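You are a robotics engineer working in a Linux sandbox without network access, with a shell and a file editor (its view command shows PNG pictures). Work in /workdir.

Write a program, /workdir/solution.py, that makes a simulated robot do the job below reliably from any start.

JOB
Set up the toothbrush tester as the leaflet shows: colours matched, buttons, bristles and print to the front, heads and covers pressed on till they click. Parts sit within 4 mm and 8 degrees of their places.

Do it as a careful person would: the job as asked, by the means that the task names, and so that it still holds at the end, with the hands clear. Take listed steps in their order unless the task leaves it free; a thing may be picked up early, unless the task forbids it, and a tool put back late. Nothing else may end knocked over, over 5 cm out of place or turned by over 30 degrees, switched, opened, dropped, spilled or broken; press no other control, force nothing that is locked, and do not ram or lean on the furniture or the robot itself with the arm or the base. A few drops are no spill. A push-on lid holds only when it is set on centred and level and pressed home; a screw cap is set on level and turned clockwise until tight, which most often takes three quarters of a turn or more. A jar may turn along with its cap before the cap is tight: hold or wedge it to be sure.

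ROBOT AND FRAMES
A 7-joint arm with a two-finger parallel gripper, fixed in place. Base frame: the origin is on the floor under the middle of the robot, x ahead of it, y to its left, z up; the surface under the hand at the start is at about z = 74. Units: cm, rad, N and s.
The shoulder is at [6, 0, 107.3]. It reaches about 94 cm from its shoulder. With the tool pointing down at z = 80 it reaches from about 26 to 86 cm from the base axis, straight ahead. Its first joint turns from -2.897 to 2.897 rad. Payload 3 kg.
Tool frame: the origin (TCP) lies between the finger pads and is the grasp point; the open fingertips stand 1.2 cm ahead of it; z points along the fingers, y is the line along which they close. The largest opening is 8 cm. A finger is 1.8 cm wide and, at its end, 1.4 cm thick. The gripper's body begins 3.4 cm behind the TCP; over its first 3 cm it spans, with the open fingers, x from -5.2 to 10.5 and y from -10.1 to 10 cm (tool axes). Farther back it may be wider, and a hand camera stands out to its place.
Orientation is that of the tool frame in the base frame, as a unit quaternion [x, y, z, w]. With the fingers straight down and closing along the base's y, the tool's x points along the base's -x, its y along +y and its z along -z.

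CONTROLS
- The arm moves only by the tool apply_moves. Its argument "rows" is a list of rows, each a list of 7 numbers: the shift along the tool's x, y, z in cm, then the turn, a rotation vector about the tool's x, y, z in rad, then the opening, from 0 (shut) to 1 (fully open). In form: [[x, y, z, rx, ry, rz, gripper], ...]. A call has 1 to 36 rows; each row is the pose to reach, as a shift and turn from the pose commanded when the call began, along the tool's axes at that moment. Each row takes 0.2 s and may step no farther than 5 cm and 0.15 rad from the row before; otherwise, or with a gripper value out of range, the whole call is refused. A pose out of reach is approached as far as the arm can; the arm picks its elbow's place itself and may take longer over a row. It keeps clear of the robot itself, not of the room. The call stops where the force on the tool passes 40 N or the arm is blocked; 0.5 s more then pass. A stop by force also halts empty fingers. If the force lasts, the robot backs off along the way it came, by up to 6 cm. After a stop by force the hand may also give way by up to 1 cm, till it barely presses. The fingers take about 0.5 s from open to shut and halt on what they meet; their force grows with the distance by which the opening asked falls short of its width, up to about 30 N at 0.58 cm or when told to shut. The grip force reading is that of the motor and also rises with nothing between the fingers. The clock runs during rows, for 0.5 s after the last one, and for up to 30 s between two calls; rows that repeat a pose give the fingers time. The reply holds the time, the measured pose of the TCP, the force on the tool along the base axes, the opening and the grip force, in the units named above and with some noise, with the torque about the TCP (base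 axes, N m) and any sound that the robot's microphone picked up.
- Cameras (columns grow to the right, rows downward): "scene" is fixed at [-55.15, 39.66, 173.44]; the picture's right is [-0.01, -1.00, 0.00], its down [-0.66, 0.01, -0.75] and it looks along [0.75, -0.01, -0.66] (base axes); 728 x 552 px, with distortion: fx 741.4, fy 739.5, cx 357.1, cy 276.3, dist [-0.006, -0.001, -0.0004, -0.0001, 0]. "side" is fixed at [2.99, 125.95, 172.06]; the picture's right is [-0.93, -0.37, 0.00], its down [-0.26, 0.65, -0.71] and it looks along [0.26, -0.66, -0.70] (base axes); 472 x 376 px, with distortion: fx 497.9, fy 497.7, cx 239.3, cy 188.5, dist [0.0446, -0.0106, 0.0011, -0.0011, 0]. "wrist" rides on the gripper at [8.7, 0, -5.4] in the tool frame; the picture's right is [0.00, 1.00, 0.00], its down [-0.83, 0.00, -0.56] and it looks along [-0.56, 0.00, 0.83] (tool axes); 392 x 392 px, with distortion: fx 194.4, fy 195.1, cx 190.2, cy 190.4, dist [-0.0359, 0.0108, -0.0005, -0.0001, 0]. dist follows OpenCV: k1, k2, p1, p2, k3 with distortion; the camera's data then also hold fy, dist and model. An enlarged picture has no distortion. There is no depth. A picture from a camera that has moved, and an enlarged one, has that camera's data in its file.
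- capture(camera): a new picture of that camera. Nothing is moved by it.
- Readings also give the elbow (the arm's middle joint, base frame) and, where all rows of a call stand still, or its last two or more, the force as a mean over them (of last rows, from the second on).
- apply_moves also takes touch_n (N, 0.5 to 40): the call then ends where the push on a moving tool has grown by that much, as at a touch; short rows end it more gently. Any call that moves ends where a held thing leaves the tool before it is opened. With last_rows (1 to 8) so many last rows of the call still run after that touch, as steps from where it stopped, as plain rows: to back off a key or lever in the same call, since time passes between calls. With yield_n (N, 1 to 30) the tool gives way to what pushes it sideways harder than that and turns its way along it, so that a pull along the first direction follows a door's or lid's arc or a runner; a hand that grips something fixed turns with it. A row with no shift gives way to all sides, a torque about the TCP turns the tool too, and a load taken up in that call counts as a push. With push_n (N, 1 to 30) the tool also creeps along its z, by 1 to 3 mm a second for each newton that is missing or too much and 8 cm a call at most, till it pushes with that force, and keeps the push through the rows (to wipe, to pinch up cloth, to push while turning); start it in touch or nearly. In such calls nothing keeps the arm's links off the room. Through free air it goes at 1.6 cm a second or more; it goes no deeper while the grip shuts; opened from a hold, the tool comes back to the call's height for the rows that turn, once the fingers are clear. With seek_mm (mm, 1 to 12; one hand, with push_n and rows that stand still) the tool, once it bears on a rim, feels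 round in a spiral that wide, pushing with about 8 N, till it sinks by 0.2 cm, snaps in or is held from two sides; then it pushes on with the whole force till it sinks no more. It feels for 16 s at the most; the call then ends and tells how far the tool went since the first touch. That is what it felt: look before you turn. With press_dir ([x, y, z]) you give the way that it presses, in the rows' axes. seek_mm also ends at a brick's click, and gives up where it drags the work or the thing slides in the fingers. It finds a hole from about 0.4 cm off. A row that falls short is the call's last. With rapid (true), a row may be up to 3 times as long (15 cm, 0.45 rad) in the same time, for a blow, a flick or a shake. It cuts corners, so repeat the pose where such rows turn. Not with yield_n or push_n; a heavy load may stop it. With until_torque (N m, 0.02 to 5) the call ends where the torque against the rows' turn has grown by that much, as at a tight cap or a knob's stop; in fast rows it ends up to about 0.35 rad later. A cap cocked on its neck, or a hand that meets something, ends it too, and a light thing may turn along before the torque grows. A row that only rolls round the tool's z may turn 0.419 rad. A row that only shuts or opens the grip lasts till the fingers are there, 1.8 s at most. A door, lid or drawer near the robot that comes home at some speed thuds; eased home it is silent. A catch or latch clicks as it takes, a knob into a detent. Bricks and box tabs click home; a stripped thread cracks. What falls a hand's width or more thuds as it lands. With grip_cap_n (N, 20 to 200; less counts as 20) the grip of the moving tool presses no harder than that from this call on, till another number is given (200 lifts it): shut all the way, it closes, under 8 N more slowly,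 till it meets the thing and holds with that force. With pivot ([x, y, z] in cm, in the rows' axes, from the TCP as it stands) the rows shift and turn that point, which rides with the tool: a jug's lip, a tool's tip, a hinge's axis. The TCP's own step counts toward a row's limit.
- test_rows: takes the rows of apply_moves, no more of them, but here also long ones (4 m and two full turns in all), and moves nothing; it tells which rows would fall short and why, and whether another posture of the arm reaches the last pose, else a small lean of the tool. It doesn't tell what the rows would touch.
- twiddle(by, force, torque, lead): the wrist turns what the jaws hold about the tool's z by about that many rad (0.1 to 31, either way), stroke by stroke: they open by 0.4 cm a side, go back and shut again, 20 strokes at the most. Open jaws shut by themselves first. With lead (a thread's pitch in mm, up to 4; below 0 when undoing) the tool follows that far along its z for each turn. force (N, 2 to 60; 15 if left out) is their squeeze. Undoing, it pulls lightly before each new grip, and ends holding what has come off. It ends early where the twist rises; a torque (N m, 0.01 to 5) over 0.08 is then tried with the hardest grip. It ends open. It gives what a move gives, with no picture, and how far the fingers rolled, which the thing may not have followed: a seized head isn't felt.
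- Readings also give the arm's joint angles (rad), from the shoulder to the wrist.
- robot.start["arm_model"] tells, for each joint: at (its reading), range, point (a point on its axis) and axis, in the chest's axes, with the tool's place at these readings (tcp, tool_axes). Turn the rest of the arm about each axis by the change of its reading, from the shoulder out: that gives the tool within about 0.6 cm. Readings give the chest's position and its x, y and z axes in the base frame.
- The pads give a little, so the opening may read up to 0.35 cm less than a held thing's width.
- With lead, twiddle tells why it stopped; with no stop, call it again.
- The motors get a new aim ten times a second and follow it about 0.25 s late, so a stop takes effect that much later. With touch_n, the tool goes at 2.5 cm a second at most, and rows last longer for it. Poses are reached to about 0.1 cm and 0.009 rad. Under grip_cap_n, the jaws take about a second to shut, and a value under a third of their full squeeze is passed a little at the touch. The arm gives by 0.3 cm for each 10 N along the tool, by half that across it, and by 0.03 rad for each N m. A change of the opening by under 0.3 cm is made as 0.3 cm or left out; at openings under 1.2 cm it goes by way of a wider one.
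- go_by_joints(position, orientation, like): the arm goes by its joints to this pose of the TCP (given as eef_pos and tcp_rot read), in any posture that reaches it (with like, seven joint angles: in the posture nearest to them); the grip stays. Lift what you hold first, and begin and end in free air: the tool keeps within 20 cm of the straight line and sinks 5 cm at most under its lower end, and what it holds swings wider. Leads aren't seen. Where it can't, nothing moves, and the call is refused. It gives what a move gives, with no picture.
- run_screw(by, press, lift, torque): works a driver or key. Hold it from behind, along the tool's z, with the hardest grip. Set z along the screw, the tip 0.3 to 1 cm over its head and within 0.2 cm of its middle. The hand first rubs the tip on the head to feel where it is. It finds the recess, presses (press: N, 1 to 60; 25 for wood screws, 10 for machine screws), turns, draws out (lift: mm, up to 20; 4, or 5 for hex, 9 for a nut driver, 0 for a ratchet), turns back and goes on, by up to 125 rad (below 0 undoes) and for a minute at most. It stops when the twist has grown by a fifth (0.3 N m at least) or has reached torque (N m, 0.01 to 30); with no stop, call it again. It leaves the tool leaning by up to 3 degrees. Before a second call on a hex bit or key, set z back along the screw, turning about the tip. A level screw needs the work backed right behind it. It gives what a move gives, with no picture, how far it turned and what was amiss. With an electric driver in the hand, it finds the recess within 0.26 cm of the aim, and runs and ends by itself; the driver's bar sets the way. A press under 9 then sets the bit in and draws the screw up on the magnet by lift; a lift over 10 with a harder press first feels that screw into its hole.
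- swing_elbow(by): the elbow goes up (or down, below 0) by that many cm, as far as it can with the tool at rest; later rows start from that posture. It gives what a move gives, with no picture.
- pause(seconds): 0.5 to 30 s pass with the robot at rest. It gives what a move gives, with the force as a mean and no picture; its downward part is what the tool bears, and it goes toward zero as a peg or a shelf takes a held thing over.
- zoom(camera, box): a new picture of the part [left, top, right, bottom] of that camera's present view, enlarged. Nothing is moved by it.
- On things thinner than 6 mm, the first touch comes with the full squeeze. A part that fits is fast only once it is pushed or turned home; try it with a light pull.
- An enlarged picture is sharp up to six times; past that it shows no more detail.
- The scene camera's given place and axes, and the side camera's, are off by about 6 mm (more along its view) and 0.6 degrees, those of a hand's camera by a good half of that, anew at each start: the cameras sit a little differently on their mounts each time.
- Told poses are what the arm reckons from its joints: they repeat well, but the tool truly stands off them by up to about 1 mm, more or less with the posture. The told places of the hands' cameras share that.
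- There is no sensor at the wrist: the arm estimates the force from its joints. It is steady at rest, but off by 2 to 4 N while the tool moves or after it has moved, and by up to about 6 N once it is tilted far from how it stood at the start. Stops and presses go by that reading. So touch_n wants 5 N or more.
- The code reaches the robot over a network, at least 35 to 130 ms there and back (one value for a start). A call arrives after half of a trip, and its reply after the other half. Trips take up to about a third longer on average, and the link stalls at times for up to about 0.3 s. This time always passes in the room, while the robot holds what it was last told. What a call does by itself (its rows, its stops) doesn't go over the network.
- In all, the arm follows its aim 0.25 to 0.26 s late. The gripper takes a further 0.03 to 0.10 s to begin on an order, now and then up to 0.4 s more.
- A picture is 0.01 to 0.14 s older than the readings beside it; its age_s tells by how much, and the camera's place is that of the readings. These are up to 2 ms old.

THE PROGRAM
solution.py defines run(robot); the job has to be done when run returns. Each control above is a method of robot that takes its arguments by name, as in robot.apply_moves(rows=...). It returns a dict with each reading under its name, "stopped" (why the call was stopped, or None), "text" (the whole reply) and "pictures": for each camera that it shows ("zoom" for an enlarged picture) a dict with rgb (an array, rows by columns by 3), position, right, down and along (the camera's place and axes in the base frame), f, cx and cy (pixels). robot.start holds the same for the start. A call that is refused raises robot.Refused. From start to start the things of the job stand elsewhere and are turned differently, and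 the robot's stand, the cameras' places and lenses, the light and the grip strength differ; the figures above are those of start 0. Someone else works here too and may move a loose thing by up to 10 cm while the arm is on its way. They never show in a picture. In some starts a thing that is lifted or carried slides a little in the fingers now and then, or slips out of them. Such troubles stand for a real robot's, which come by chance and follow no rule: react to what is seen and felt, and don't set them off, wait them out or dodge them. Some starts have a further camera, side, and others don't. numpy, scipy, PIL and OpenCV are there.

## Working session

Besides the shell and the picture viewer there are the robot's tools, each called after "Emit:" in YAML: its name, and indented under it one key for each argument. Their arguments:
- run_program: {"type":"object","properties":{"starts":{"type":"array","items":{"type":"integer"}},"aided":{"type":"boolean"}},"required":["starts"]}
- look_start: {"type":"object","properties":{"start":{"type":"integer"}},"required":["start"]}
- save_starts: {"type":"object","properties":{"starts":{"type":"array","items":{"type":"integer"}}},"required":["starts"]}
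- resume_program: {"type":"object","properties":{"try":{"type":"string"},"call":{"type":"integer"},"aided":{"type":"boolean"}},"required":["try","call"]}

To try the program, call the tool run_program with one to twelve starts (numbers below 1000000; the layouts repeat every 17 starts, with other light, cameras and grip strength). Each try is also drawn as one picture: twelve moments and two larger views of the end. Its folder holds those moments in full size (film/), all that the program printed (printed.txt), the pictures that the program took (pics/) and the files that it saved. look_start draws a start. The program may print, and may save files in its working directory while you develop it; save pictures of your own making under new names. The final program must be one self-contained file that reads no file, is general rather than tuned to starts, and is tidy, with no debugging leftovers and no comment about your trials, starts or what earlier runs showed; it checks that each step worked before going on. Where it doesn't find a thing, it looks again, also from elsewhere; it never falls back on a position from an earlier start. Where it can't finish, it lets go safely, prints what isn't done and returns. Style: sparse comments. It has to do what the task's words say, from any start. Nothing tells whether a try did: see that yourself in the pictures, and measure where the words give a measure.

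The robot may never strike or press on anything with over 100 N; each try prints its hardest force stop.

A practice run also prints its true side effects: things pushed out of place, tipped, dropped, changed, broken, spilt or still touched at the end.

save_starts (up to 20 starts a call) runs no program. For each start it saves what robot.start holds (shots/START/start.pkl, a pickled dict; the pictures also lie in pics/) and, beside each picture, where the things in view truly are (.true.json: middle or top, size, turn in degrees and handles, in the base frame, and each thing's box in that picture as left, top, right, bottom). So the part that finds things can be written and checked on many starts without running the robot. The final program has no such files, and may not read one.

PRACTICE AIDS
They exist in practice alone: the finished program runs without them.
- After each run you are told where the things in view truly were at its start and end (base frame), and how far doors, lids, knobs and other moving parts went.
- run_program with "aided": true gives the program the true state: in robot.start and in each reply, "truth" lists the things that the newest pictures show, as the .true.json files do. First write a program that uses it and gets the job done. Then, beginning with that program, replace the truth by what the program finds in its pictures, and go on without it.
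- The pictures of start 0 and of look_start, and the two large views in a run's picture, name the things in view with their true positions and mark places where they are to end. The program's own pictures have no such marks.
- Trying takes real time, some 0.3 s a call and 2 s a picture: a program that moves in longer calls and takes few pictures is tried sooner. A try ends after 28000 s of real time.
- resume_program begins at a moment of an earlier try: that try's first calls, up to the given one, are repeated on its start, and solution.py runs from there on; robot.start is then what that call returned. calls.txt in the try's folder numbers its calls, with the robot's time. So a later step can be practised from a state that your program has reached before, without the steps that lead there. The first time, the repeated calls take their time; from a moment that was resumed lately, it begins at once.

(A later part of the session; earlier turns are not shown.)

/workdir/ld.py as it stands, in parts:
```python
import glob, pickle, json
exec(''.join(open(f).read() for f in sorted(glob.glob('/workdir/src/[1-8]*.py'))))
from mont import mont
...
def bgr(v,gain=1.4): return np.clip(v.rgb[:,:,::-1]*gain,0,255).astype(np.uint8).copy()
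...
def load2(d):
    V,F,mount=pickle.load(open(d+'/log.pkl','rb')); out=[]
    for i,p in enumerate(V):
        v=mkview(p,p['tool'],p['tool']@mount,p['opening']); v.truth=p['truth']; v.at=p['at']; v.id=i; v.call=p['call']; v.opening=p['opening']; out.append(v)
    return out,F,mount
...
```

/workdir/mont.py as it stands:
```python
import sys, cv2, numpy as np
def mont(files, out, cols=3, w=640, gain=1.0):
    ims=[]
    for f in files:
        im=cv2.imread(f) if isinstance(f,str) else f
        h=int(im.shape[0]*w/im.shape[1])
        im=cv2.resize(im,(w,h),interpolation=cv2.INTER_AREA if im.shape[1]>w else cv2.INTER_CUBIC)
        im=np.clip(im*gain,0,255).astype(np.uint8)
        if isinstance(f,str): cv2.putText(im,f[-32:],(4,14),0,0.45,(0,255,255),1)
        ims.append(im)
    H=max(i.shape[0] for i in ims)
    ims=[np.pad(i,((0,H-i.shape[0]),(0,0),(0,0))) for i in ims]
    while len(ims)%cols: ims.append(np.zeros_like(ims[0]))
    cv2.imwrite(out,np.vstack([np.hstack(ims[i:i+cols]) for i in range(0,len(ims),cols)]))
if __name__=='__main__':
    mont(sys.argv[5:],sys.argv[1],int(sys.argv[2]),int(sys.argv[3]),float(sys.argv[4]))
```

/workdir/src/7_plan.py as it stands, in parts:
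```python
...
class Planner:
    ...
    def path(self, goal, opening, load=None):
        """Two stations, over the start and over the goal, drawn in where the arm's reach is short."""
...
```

```bash
cd /workdir; awk '/teal head slipped/{f=1} f' runs/034_start325/out.txt | head -22 | cut -c1-190; cat > /tmp/s.py <<'EOF'
import sys; sys.path.insert(0,'/workdir')
from ld import *
V,F,m=load2('runs/034_start325')
ims=[cv2.resize(bgr(V[i],1.3),(380,380)) for i in range(76,84)]
for i,im in zip(range(76,84),ims): cv2.putText(im,str(i),(4,16),0,.6,(0,255,255),2)
cv2.imwrite('v/a.png',np.vstack([np.hstack(ims[:4]),np.hstack(ims[4:])]))
fs=[f for f in F if f['views'][-1]==78 and f['kind']=='head']
print(len(fs),[round(f['share'],2) for f in fs])
EOF
python /tmp/s.py
```

```text
the teal head slipped out
SURVEY call 228
  stock teal head err [-0.57 -0.22  0.1 ] yaw -87.0 tilt 90.0/91 share 1.00 v75
TAKE teal head call 247 t 407.9
  examined err [-0.12 -0.07  0.07] yaw -94.3 tilt 87.2/91 up [-0.68  0.73  0.05] uv [ -6.5 -19.5   0.8] share 0.65 v78
  sight teal head True err [-0.05  0.06  0.07] yaw -92.8 tilt 87.2/91 share 0.71 v79
  grasp [-0.66  0.71  5.  ] yaw 133 lean 1.07 opening 0.67 share 0.71 v79
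  held True op 0.67 slip [ 0.03 -0.04  0.02] [0.02 0.01 0.95] err [-0.06 -0.04  0.05] yaw -45.5 tilt 87.2/91 share 0.97 v80
MOUNT teal head call 268 t 460.8
  held True op 0.67 slip [-0.21 -0.53  0.3 ] [-25.56   4.33 -11.45] err [-0.08  0.03 -0.06] yaw 79.7 tilt 66.2/65 share 0.91 v81
  held True op 0.58 slip [-0.22 -0.53  0.31] [-25.5    4.6  -12.77] err [-0.04 -0.01  0.14] yaw 76.6 tilt 1.5/2 share 0.96 v82
  sight teal handle True err [-0.12  0.07  0.05] yaw -0.1 tilt 0.1/0 share 0.99 v83
   [281] {'touch_n': 11} uv [-8.3 -0.  23. ] F [2.1, 1.8, -1.2] op 0.58 in row 19: TOUCH 
   [288] {} uv [-8.2 -0.1 21.6] F [2.9, 1.9, -1.7] op 0.0 in row 4: the held thing left the tool 
  push False F [ 2.5  4.  -0.4] short -2.36 
   !! teal toothbrush handle [33.5, 37.6, 85.9] -45.0 -> [32.5, 38.7, 89.2] -42.0 tilt 8 uv [-9.4 -1.1 15.2]
   !! teal brush head [33.4, 37.6, 95.0] -122.0 -> [33.2, 37.8, 98.2] -119.0 tilt 8 uv [-8.2 -1.3 24.2]
  sight teal head False err [ 0.12 -0.28 -3.19] yaw 74.0 tilt 0.0/7 share 0.24 v84
   !! teal toothbrush handle [32.6, 38.6, 89.2] -42.0 -> [24.6, 23.5, 75.3] -131.0 tilt 90 uv [ -4.2 -17.5   1.3]
   !! teal brush head [33.2, 37.8, 98.2] -119.0 -> [31.5, 17.5, 75.2] 49.0 tilt 90 uv [  4.9 -16.8   1.2]
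   [300] {} uv [-7.4 -1.9 33.9] F [1.2, 2.4, -0.5] op 1.71  thud, thud
the teal head is not in its place
68 [0.54, 0.5, 0.52, 0.52, 0.53, 0.64, 0.26, 0.28, 0.24, 0.18, 0.34, 0.31, 0.28, 0.38, 0.34, 0.37, 0.35, 0.33, 0.17, 0.18, 0.2, 0.19, 0.54, 0.52, 0.45, 0.64, 0.3, 0.32, 0.27, 0.23, 0.64, 0.5, 0.5, 0.52, 0.53, 0.64, 0.35, 0.31, 0.35, 0.37, 0.27, 0.31, 0.3, 0.37, 0.53, 0.51, 0.46, 0.64, 0.18, 0.17, 0.2, 0.2, 0.53, 0.51, 0.51, 0.65, 0.32, 0.32, 0.32, 0.38, 0.58, 0.59, 0.55, 0.53, 0.52, 0.46, 0.55, 0.52]
```

View /workdir/v/a.png

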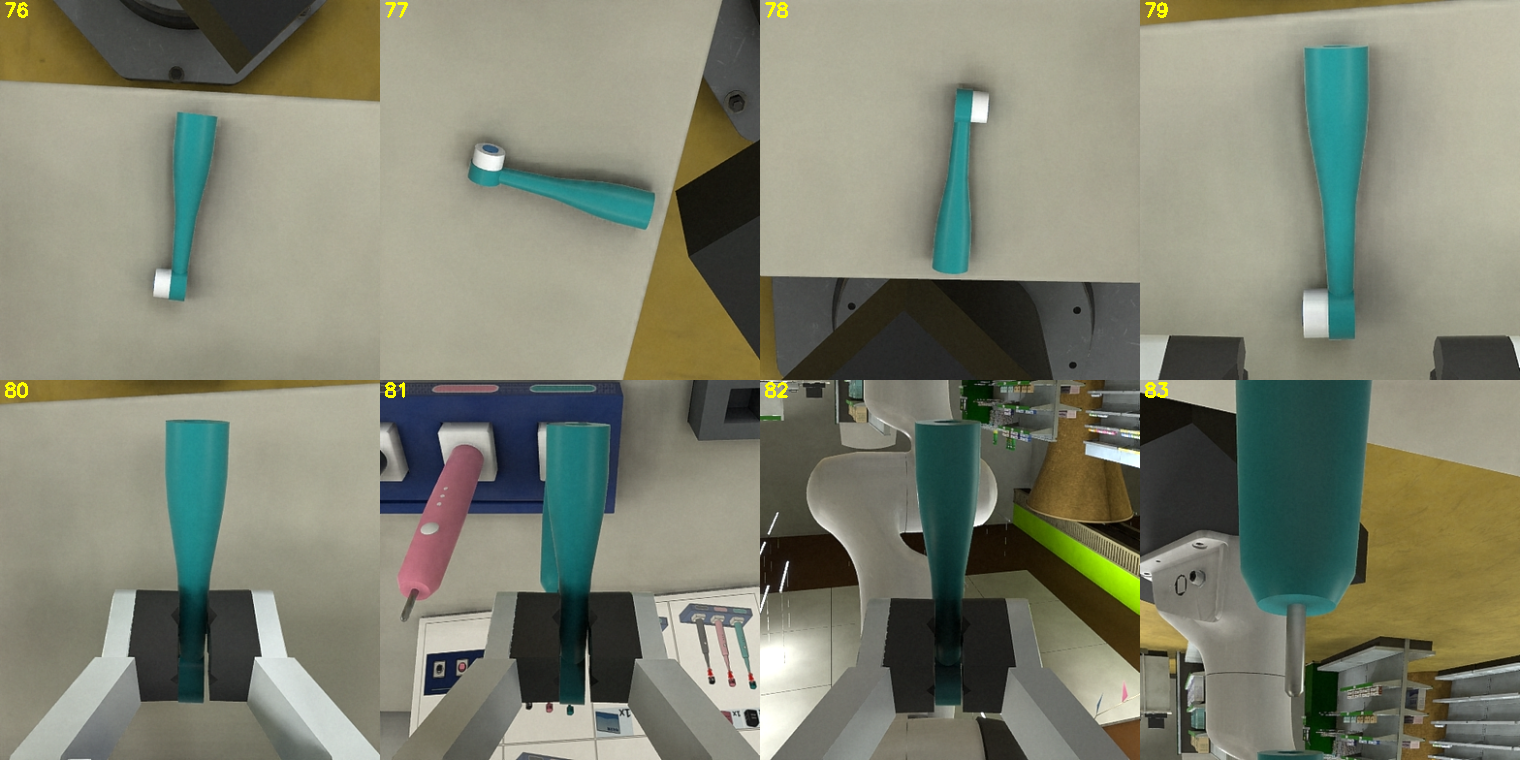

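```bash
cd /workdir; ls; wc -l src/*.py; cat mk.sh; cat tpa.sh; cat lg.sh
```

```text
cal0.py
cal1.py
cal2.py
col.py
dev.py
ed.py
ends.py
exp.py
expc.py
layouts.pkl
ld.py
lg.sh
lib0.py
m0.npy
meas.py
meas2.py
mk.sh
mont.py
pics
ref.py
rs.py
runs
seq.py
sf.py
shots
showlog.py
solution.py
src
src_final1.txt
src_old1
src_old2
src_old3
src_old4
src_old5
src_old6
src_old7
src_old8
src_old9
start0
t.py
t2.py
tc.py
th.py
th2.py
tk.py
tm.py
tp.py
tpa.sh
ts.py
v
x1.py
x2.py
x3.py
x4.py
x5.py
x6.py
x7.py
xd.py
xd1.py
xd2.py
xd3.py
xd4.py
  121 src/1_geo.py
  125 src/2_shapes.py
  201 src/3_see.py
  314 src/4_find.py
  150 src/5_arm.py
   66 src/6_eye.py
  383 src/7_plan.py
  617 src/8_job.py
 1977 total
cd /workdir; cat src/*.py dev.py $1 > solution.py; python -m pyflakes solution.py 2>/dev/null | grep -v "redefinition\|imported but"; python -c "import ast;ast.parse(open('/workdir/solution.py').read())"
cd /workdir; export OMP_NUM_THREADS=1 OPENBLAS_NUM_THREADS=1; (python tp.py 0 1 2 3 4 5 6 7 8 > /tmp/a.txt 2>&1 & python tp.py 9 10 11 12 13 14 15 16 > /tmp/b.txt 2>&1; wait); cat /tmp/a.txt /tmp/b.txt | cut -c1-260
# short log of a run
for d in runs/$1*; do echo "== $d"; grep -v "^  sight.*True\|^  held True\|^  short\|^  grasp\|^  stock  \|TOUCH\|snap$\|^  push True\|^MOUNT \|^TAKE\|^  CONFIRMED\|^  calibrate\|^  limbs gap [1-9][0-9]\|^  limbs gap [4-9]\|examined err.*tilt 0\.[0-9].0 \|^REGRIP\|^MOUNT_CARD\|^SET_DOWN card\|is set up" $d/out.txt | cut -c1-${2:-170} | head -${3:-25}; done
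```

```bash
cd /workdir; cat src/1_*.py src/2_*.py src/3_*.py
```

```text
"""Sets up the toothbrush tester as its leaflet shows: cradles, handles, heads, covers, back card.

Lengths are in cm and poses are 4x4 matrices. A thing's origin is the middle of its foot, with z up and its
front towards -y.
"""
from dataclasses import dataclass, replace
from functools import cache, lru_cache
from itertools import product, takewhile

import cv2
import numpy as np
from scipy import ndimage, optimize
from scipy.spatial import ConvexHull
from scipy.spatial.distance import cdist
from scipy.spatial.transform import Rotation

X, Y, Z = np.eye(3)
TABLE = 74.0
COLOURS = ("teal", "pink", "black")


class Trouble(Exception):
    """A step did not work."""


# ---------------------------------------------------------------- geometry

def pose(p=(0, 0, 0), R=None):
    T = np.eye(4)
    T[:3, 3] = p
    if R is not None:
        T[:3, :3] = R
    return T


def turn(w):
    return cv2.Rodrigues(np.asarray(w, float))[0]


def rotvec(R):
    return Rotation.from_matrix(R[:3, :3]).as_rotvec()


def standing(x, y, z, yaw):
    return pose((x, y, z), turn(yaw * Z))


def shifted(T, d):
    return pose(T[:3, 3] + d, T[:3, :3])


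def inverse(T):
    return pose(-T[:3, :3].T @ T[:3, 3], T[:3, :3].T)


def apply(T, points):
    return np.asarray(points, float) @ T[:3, :3].T + T[:3, 3]


def yaw_of(T):
    return np.arctan2(T[1, 0], T[0, 0])


def wrap(a, period=2 * np.pi):
    return (a + period / 2) % period - period / 2


def norm(v):
    return np.linalg.norm(v, axis=-1)


def unit(v):
    return v / norm(v)


def angle(a, b):
    return np.arccos(np.clip(unit(a) @ unit(b), -1, 1))


def down(yaw, tilt=0.0):
    """Tool axes with the camera's side towards yaw; a positive tilt swings the fingers towards that side."""
    return turn(yaw * Z) @ np.diag([1.0, -1, -1]) @ turn(tilt * Y)


def lean_of(R):
    """How far the fingers lean from straight down, for one set of tool axes or many."""
    return np.arccos(np.clip(-R[..., 2, 2], -1, 1))


def twist_of(R):
    """The yaw that is left of tool axes once their lean is taken out."""
    return np.arctan2(R[..., 1, 0] + R[..., 0, 1], R[..., 0, 0] - R[..., 1, 1])


def swing_of(R):
    axis = np.cross(-Z, R[:3, 2])
    return axis / max(norm(axis), 1e-9) * lean_of(R)


def box(xs, ys, zs):
    return np.array([[x, y, z] for x in xs for y in ys for z in zs], float)


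def slab(a, b, z0, z1):
    return box((-a, a), (-b, b), (z0, z1))


def rounded(a, b, r, z, n=5):
    t = np.linspace(0, np.pi / 2, n)
    quarter = np.c_[a - r + r * np.cos(t), b - r + r * np.sin(t), np.full(n, z)]
    return np.vstack([quarter * (i, j, 1) for i in (-1, 1) for j in (-1, 1)])


def lathe(*rings):
    t = np.linspace(0, 2 * np.pi, 32, endpoint=False)
    return np.vstack([np.c_[r * np.cos(t), r * np.sin(t), np.full(len(t), z)] for z, r in rings])


def disc(z, *rings):
    """Rings (y, radius) about a level axis that runs from front to back at height z."""
    return lathe(*rings)[:, [0, 2, 1]] + z * Z


# ---------------------------------------------------------------- the things

@dataclass
class Shape:
    solids: list            # convex pieces as (vertices, ink); ink None is the thing's own colour
    marks: tuple = ()       # flat marks as (vertices, ink, outward normal)

    def __post_init__(self):
        self.vertices = np.vstack([v for v, _ in self.solids])
        self.skin = np.vstack([skin(v) for v, _ in self.solids])
        self.planes = [np.unique(ConvexHull(v).equations.round(4), axis=0) for v, _ in self.solids]


def skin(vertices, step=0.9):
    """Points all over the surface of a convex piece."""
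    points = []
    for a, b, c in vertices[ConvexHull(vertices).simplices]:
        n = int(max(norm(a - b), norm(b - c), norm(c - a)) / step) + 1
        i, j = np.triu_indices(n + 1)
        points.append(a + np.outer(j / n, b - a) + np.outer(i / n, c - b))
    points = np.vstack(points)
    points = points[np.argsort(-norm(points - vertices.mean(0)))]
    return points[np.unique(np.round(points / (0.6 * step)), axis=0, return_index=True)[1]]


POCKETS = (-7.8, 0.0, 7.8)
SOCKETS = {"handle": (-6.2, 0, 6.2), "head": (-5.5, 0, 5.5)}
ROUND = ("handle", "head")
SHAPES = {
    "plinth": Shape([(slab(12.49, 5.98, 0.3, 3), None)],
                    [(slab(10.05, 0.17, 2.93, 2.93) + (0, 4.6, 0), "black", Z)]
                    + [(slab(2.08, 2.48, 2.96, 2.96) + (u, -1.2, 0), "black", Z) for u in POCKETS]
                    + [(rounded(2.64, 0.76, 0.7, -6)[:, [0, 2, 1]] + (u, 0, 1.64), "white", -Y) for u in POCKETS]),
    "cradle": Shape([(np.vstack([rounded(2.0 - cut, 2.4 - cut, 0.22 - cut, z) for cut, z in
                                 ((0.1, 0), (0, 0.17), (0, 2.02), (0.09, 2.13), (0.2, 2.2))]), None),
                     (np.vstack([slab(0.5, 0.3, 2.2, 3.1), slab(0.4, 0.2, 3.1, 3.2)]), None)]),
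    "handle": Shape([(lathe((0, 1.3), (0.2, 1.35), (6.7, 1.35), (12.4, 1.145), (13.0, 0.79)), None),
                     (lathe((13.0, 0.19), (14.66, 0.19), (14.8, 0.1)), "steel")],
                    [(disc(9.5, (-1.26, 0.52)), "white", -Y)]
                    + [(disc(z, (-1.37, 0.135)), "white", -Y) for z in (5.78, 6.58, 7.38)]),
    "head": Shape([(lathe((0, 0.72), (1.14, 0.72), (1.99, 0.66), (3.59, 0.4)), None),
                   (lathe((3.59, 0.4), (5.9, 0.28)), None),
                   (disc(6.3, (0.3, 0.61), (-0.3, 0.61)), None),
                   (disc(6.3, (-0.3, 0.56), (-0.89, 0.56)), "bristle")],
                  [(disc(6.3, (-0.91, 0.31)), "sky", -Y)]),
    "cover": Shape([(np.vstack([rounded(half, half, r, z) for half, r, z in
                                ((0.95, 0.46, 0), (0.95, 0.46, 1.75), (0.86, 0.39, 1.95), (0.65, 0.28, 2.1))]), None)],
                   [(box((-0.4, 0.4), (-0.95,), (z - 0.075, z + 0.075)) @ side.T, "black", side @ -Y)
                    for side in (turn(k * np.pi / 2 * Z) for k in range(4)) for z in (0.8, 1.3)]
                   + [(slab(0.665, 0.665, 0.11, 0.11), "black", -Z)]),
    "card": Shape([(slab(10, 0.15, 0, 14), None)]),
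    "handle holder": Shape([(slab(9.5, 3, 0, 3.4), None)]),
    "head holder": Shape([(slab(8.5, 2.5, 0, 1.2), None)]
                         + [(lathe((1.2, 0.18), (2.6, 0.18)) + u * X, "steel") for u in SOCKETS["head"]]),
    "poster holder": Shape([(slab(11.25, 3, 0, 2.6), None)]),
    "leaflet": Shape([(np.array([[x, y, z] for x in (-21, 21)
                                 for y, z in ((0, 0), (0.4, 0), (14.1, 26.5), (14.5, 26.3))]), None)]),
}


def finger_pieces(opening):
    """The fingers' outline in the tool frame."""
    h = opening / 2
    pad = box((-0.95, 0.95), (h - 0.05, h + 1.45), (-1.1, 1.25))
    shank = np.vstack([box((-1.0, 1.0), (h + 0.5, h + 1.6), (-0.2,)), box((-1.3, 1.3), (h + 0.6, h + 2.9), (-3.6,))])
    return [piece * (1, side, 1) for piece in (pad, shank) for side in (-1, 1)]


@dataclass(eq=False)
class Thing:
    kind: str
    ink: str
    T: np.ndarray = None
    base: "Thing" = None        # what it belongs on
    seat: tuple = None          # its place there
    done: bool = False
    clicked: bool = False
    fallen: bool = False        # it may lie any way up
    faced: bool = True          # it is known which side is its front
    lost: np.ndarray = None     # its pose when it slipped out of the hand
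    refuted: tuple = ()         # places where a close look did not find it
    shunned: tuple = ()         # grasps that came to nothing
    tries: int = 0
    shape: Shape = None

    def __post_init__(self):
        self.shape = self.shape or SHAPES[self.kind]

    @property
    def name(self):
        return f"{self.ink} {self.kind}" if self.ink in COLOURS else self.kind

    def points(self, T=None):
        return apply(self.T if T is None else T, self.shape.vertices)

    def middle(self, T=None):
        points = self.points(T)
        return (points.min(0) + points.max(0)) / 2

    @property
    def size(self):
        return np.ptp(self.shape.vertices, axis=0).max()

    def resting(self, R):
        """The pose with these axes in which the thing touches the table at the origin."""
        return pose((0, 0, TABLE - (self.shape.vertices @ R[2]).min()), R)

    def mishaps(self, hold):
        return sum(norm(rotvec(inverse(hold) @ T)) < 0.2 for T in self.shunned)

    def pieces(self):
        return [apply(self.T, vertices) for vertices, _ in self.shape.solids]

    def hides(self, eye, points):
        """Which of the points lie behind this thing, seen from the eye."""
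        eye, points = apply(inverse(self.T), eye), apply(inverse(self.T), points)
        hidden = np.zeros(len(points), bool)
        for planes in self.shape.planes:
            start, end = planes[:, :3] @ eye + planes[:, 3] - 0.12, points @ planes[:, :3].T + planes[:, 3] - 0.12
            t = start / np.where(abs(start - end) < 1e-9, 1e-9, start - end)
            enter, leave = np.where(start > 0, t, 0).max(1), np.where((start <= 0) & (end > 0), t, 1).min(1)
            hidden |= (enter < leave) & ~((start > 0) & (end > 0)).any(1)
        return hidden


# ---------------------------------------------------------------- pictures

CAMERA = pose((8.67, 0, -5.34), turn(-0.5971 * Y) @ turn(np.pi / 2 * Z))
INKS = {
    "teal": (-1, 0.8, 0.2), "pink": (1, -1, 0), "blue": (-0.5, -0.5, 1), "sky": (-1, 0, 1),
    "black": (-0.33, -0.33, -0.33), "grey": (-0.33, -0.33, -0.33), "white": (0.4, 0.4, 0.2),
}


class View:
    """A picture, with its camera's pose and what of the hand is in the way."""

    def __init__(self, picture, camera, blinds=()):
        self.rgb = np.asarray(picture["rgb"])[..., :3].astype(np.float32)
        self.smooth = cv2.GaussianBlur(self.rgb, (0, 0), 0.9)
        self.f, self.centre = picture["f"], np.array([picture["cx"], picture["cy"]])
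        self.camera = camera
        self.size = np.array(self.rgb.shape[1::-1])
        self.blind = self.draw(blinds, grow=2 + int(self.f / 150))

    def project(self, points):
        q = (points - self.camera[:3, 3]) @ self.camera[:3, :3]
        return self.centre + self.f * q[..., :2] / np.maximum(q[..., 2:], 0.3)

    def draw(self, pieces, grow=0):
        mask = np.zeros(self.rgb.shape[:2], np.uint8)
        for piece in pieces:
            corners = np.clip(self.project(piece), -1e4, 1e4) * 16
            cv2.fillConvexPoly(mask, cv2.convexHull(corners.astype(np.int32)), 1, shift=4)
        if grow:
            mask = cv2.dilate(mask, cv2.getStructuringElement(cv2.MORPH_ELLIPSE, (2 * grow + 1,) * 2))
        return mask > 0

    def sample(self, pixels, image=None):
        pixels = np.asarray(pixels, np.float32).reshape(-1, *np.shape(pixels)[-2:])
        return cv2.remap(self.smooth if image is None else image, pixels, None, cv2.INTER_CUBIC,
                         borderMode=cv2.BORDER_REPLICATE)

    def shows(self, pixels, border=3):
        inside = ((pixels >= border) & (pixels < self.size - border)).all(-1)
        col, row = np.clip(pixels, 0, self.size - 1).astype(int).T
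        return inside & ~self.blind[row, col]

    def scale(self, point):
        return self.f / ((point - self.camera[:3, 3]) @ self.camera[:3, 2])


def rim(view, vertices, T, step):
    """Points along the outline of a convex piece, their outward normals in the picture, and that outline."""
    pixels = view.project(apply(T, vertices))
    a = cv2.convexHull(pixels.astype(np.float32), returnPoints=False)[:, 0]
    b = np.roll(a, -1)
    run = pixels[b] - pixels[a]
    length = np.maximum(norm(run), 1e-6)
    normals = np.c_[run[:, 1], -run[:, 0]] / length[:, None]
    normals *= np.sign(((pixels[a] - pixels[a].mean(0)) * normals).sum())
    n = int(np.clip(length.sum() / step, 8, 400))
    # A board that is seen edge-on shows its place only by its two ends, so these count for more.
    edge_on = len(vertices) == 8 and cv2.contourArea(pixels[a].astype(np.float32)) < 0.02 * length.sum() ** 2
    tips = edge_on & (length > 2) & (length < 0.04 * length.sum())
    length = np.where(tips, 0.2 * length.sum(), length)
    ends = np.cumsum(length)
    along = (np.arange(n) + 0.5) * ends[-1] / n
    k = np.searchsorted(ends, along)
    t = 1 - (ends[k] - along) / length[k]
    t = np.where(tips[k], 0.35 + 0.3 * t, t)[:, None]
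    return vertices[a[k]] * (1 - t) + vertices[b[k]] * t, normals[k], (pixels[a], normals)


def outline(view, thing, T, others=(), step=5):
    """The edges of a thing that the view should show, as (points in the thing's frame, normals, ink)."""
    rims = [rim(view, vertices, T, step) for vertices, _ in thing.shape.solids]
    edges = []
    for i, ((points, normals, _), (_, ink)) in enumerate(zip(rims, thing.shape.solids)):
        pixels = view.project(apply(T, points))
        keep = view.shows(pixels)
        for j, (_, _, (corners, sides)) in enumerate(rims):
            if j != i:
                keep &= ((pixels + 1.5 * normals) @ sides.T - (corners * sides).sum(1)).max(1) > 0.5
        edges.append((points[keep], normals[keep], ink or thing.ink))
    for vertices, ink, normal in thing.shape.marks:
        if angle(T[:3, :3] @ normal, view.camera[:3, 3] - apply(T, vertices.mean(0))) < 1.25:
            points, normals, _ = rim(view, vertices, T, step * 0.6)
            keep = view.shows(view.project(apply(T, points)))
            edges.append((points[keep], normals[keep], ink))
    for other in others:
        seen = [~other.hides(view.camera[:3, 3], apply(T, points)) for points, _, _ in edges]
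        edges = [(points[keep], normals[keep], ink) for (points, normals, ink), keep in zip(edges, seen)]
    return [edge for edge in edges if len(edge[0])]


def in_front(view, thing, T, others):
    """Those of the other things that may hide some of this one."""
    pixels = view.project(thing.points(T))
    low, high = pixels.min(0) - 15, pixels.max(0) + 15
    spans = [(other, view.project(other.points())) for other in others if other is not thing]
    return [other for other, span in spans if (span.max(0) > low).all() and (span.min(0) < high).all()]


def find_edges(view, pixels, normals, ink, reach):
    """Searches along each normal for the edge of a patch of that ink; gives its offset and how clear it is."""
    offsets = np.arange(-np.ceil(reach) - 3, np.ceil(reach) + 3.1, 0.5)
    spots = pixels[:, None] + normals[:, None] * offsets[:, None]
    side = 1.3 * normals[:, None, ::-1] * (1, -1)
    profile = (view.sample(spots) + view.sample(spots + side) + view.sample(spots - side)) / 3
    slope = np.gradient(profile, axis=1) * 2
    steep = norm(slope) / np.sqrt(3)
    fall = np.maximum(-slope @ np.array(INKS.get(ink, (0, 0, 0))), 0.35 * steep)
    level = profile.mean(2) + 15
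    score = np.sqrt(fall / level) * np.exp(-0.5 * (offsets / (0.8 * reach + 0.5)) ** 2)
    score[:, :6] = score[:, -6:] = 0
    rows = np.arange(len(pixels))[:, None]
    near = score.argmax(1)[:, None].clip(4, len(offsets) - 5) + np.arange(-3, 4)
    best = near[rows, steep[rows, near].argmax(1)[:, None]]
    a, b, c = (steep[rows, best + k][:, 0] for k in (-1, 0, 1))
    offset = offsets[best[:, 0]] + 0.5 * np.clip(0.5 * (a - c) / np.minimum(a - 2 * b + c, -1e-6), -1, 1)
    clear = np.clip((fall / level)[rows, near].max(1) / 0.012 - 0.5, 0, 1) * (b >= np.maximum(a, c))
    return offset, clear


def matches(view, thing, T, reach, others=()):
    """Pairs the thing's outline with edges in the picture: points, normals, found pixels and weights."""
    found = []
    for points, normals, ink in outline(view, thing, T, others):
        pixels = view.project(apply(T, points))
        offset, clear = find_edges(view, pixels, normals, ink, reach)
        found.append((points, normals, pixels + normals * offset[:, None], clear))
    if not found:
        return np.zeros((0, 3)), np.zeros((0, 2)), np.zeros((0, 2)), np.zeros(0)
    return tuple(np.concatenate(part) for part in zip(*found))


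@dataclass
class Fit:
    T: np.ndarray
    met: int        # points of the outline that lie on an edge in the pictures
    missed: int

    @property
    def share(self):
        return self.met / max(self.met + self.missed, 25)


def fit(views, thing, T, slack, reach, others=(), frame=None):
    """Fits the thing's outline to the views, from pose T. slack is how far it may be off along and about the
    axes of frame (by default the room's axes at its middle), and reach how far its edges may be."""
    frame = pose(thing.middle(T)) if frame is None else frame
    local = inverse(frame) @ T
    scales = [max(view.scale(thing.middle(T)), 0) for view in views]
    prior = 1 / np.append(np.maximum(slack, 1e-5), 0.2 + 0.01 * min(scales)) ** 2
    screens = [in_front(view, thing, T, others) for view in views]
    x = np.zeros(7)
    for share in (1, 1, 0.6, 0.35, 0.2, 0.1, 0, 0):
        spans = [np.clip(share * reach * scale, 2 + 0.03 * scale, 70) for scale in scales]
        pairs = [matches(view, thing, T, span, screen) for view, span, screen in zip(views, spans, screens)]
        for _ in range(4):
            H, g, met = np.diag(prior), -prior * x, []
            for view, span, scale, (points, normals, found, clear) in zip(views, spans, scales, pairs):
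                world = apply(T, points)
                pixels = view.project(world)
                miss = ((found - pixels) * normals).sum(1) - x[6]
                depth = (world - view.camera[:3, 3]) @ view.camera[:3, 2]
                pull = np.c_[view.f * normals, -((pixels - view.centre) * normals).sum(1)] / depth[:, None]
                pull = pull @ view.camera[:3, :3].T @ frame[:3, :3]
                J = np.c_[pull, np.cross(apply(inverse(frame), world) - x[:3], pull), np.ones(len(miss))]
                weight = 0.25 * clear / (1 + (miss / (0.35 * span)) ** 2) ** 2 / max(1, 0.2 * span) ** 2
                H += J.T @ (J * weight[:, None])
                g += J.T @ (miss * weight)
                met.append((clear > 0.3) & (abs(miss) < 1.0 + 0.012 * scale))
            x += np.linalg.solve(H, g)
            T = frame @ pose(x[:3], turn(x[3:6])) @ local
    met = np.concatenate(met)
    return Fit(T, int(met.sum()), int((~met).sum()))


def fit_held(view, part, tool, grip, opening, others, far=False):
    """Fits a part between the fingers; it counts as having slid only if that agrees clearly better."""
    fingers = Thing("fingers", "grey", tool, shape=Shape([(piece, None) for piece in finger_pieces(opening)]))
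    settings = dict(others=[*others, fingers], frame=tool)
    if part.kind == "card":
        return fit([view], part, tool @ grip, (0.1, 0.05, 0.1, 0.01, 0.005, 0.01), 0.3, **settings)
    roll = 0.03 if part.kind in ROUND else 0.005
    still = fit([view], part, tool @ grip, (0.04, 0.04, 0.04, 0.005, 0.005, roll), 0.1, **settings)
    slides, slack = [(0, 0, 0)], (0.4, 0.05, 0.4, 0.01, 0.1, 3 * roll)
    if far:
        slides = product(np.linspace(-0.6, 0.6, 7), np.arange(-0.7, 3.6, 0.7), [0])
    elif part.kind == "head" and still.share < 0.92:
        slides = product((0, -0.15, 0.15), np.arange(-0.4, 1.1, 0.2), (0, -0.25, 0.25, -0.5, 0.5))
    elif still.share < 0.85:
        slides = product((0, -0.2, 0.2), (0, 0.5, 1.0), (0, -0.25, 0.25) if part.kind in ROUND else [0])
    starts = [shifted(tool @ pose(R=turn(swing * Y)) @ grip, -drop * Z) @ standing(0, 0, 0, spin)
              for swing, drop, spin in slides]
    slid = best_fit([view], part, starts, slack, 0.4, **settings)
    return fit([view], part, slid.T, slack, 0.15, **settings) if slid.share > still.share + 0.05 else still


def best_fit(views, thing, starts, *settings, **options):
    fits = [fit(views, thing, T, *settings, **options) for T in starts]
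    return max(fits, key=lambda found: (thing.points(found.T)[:, 2].min() > TABLE - 0.4, found.met - found.missed))
```

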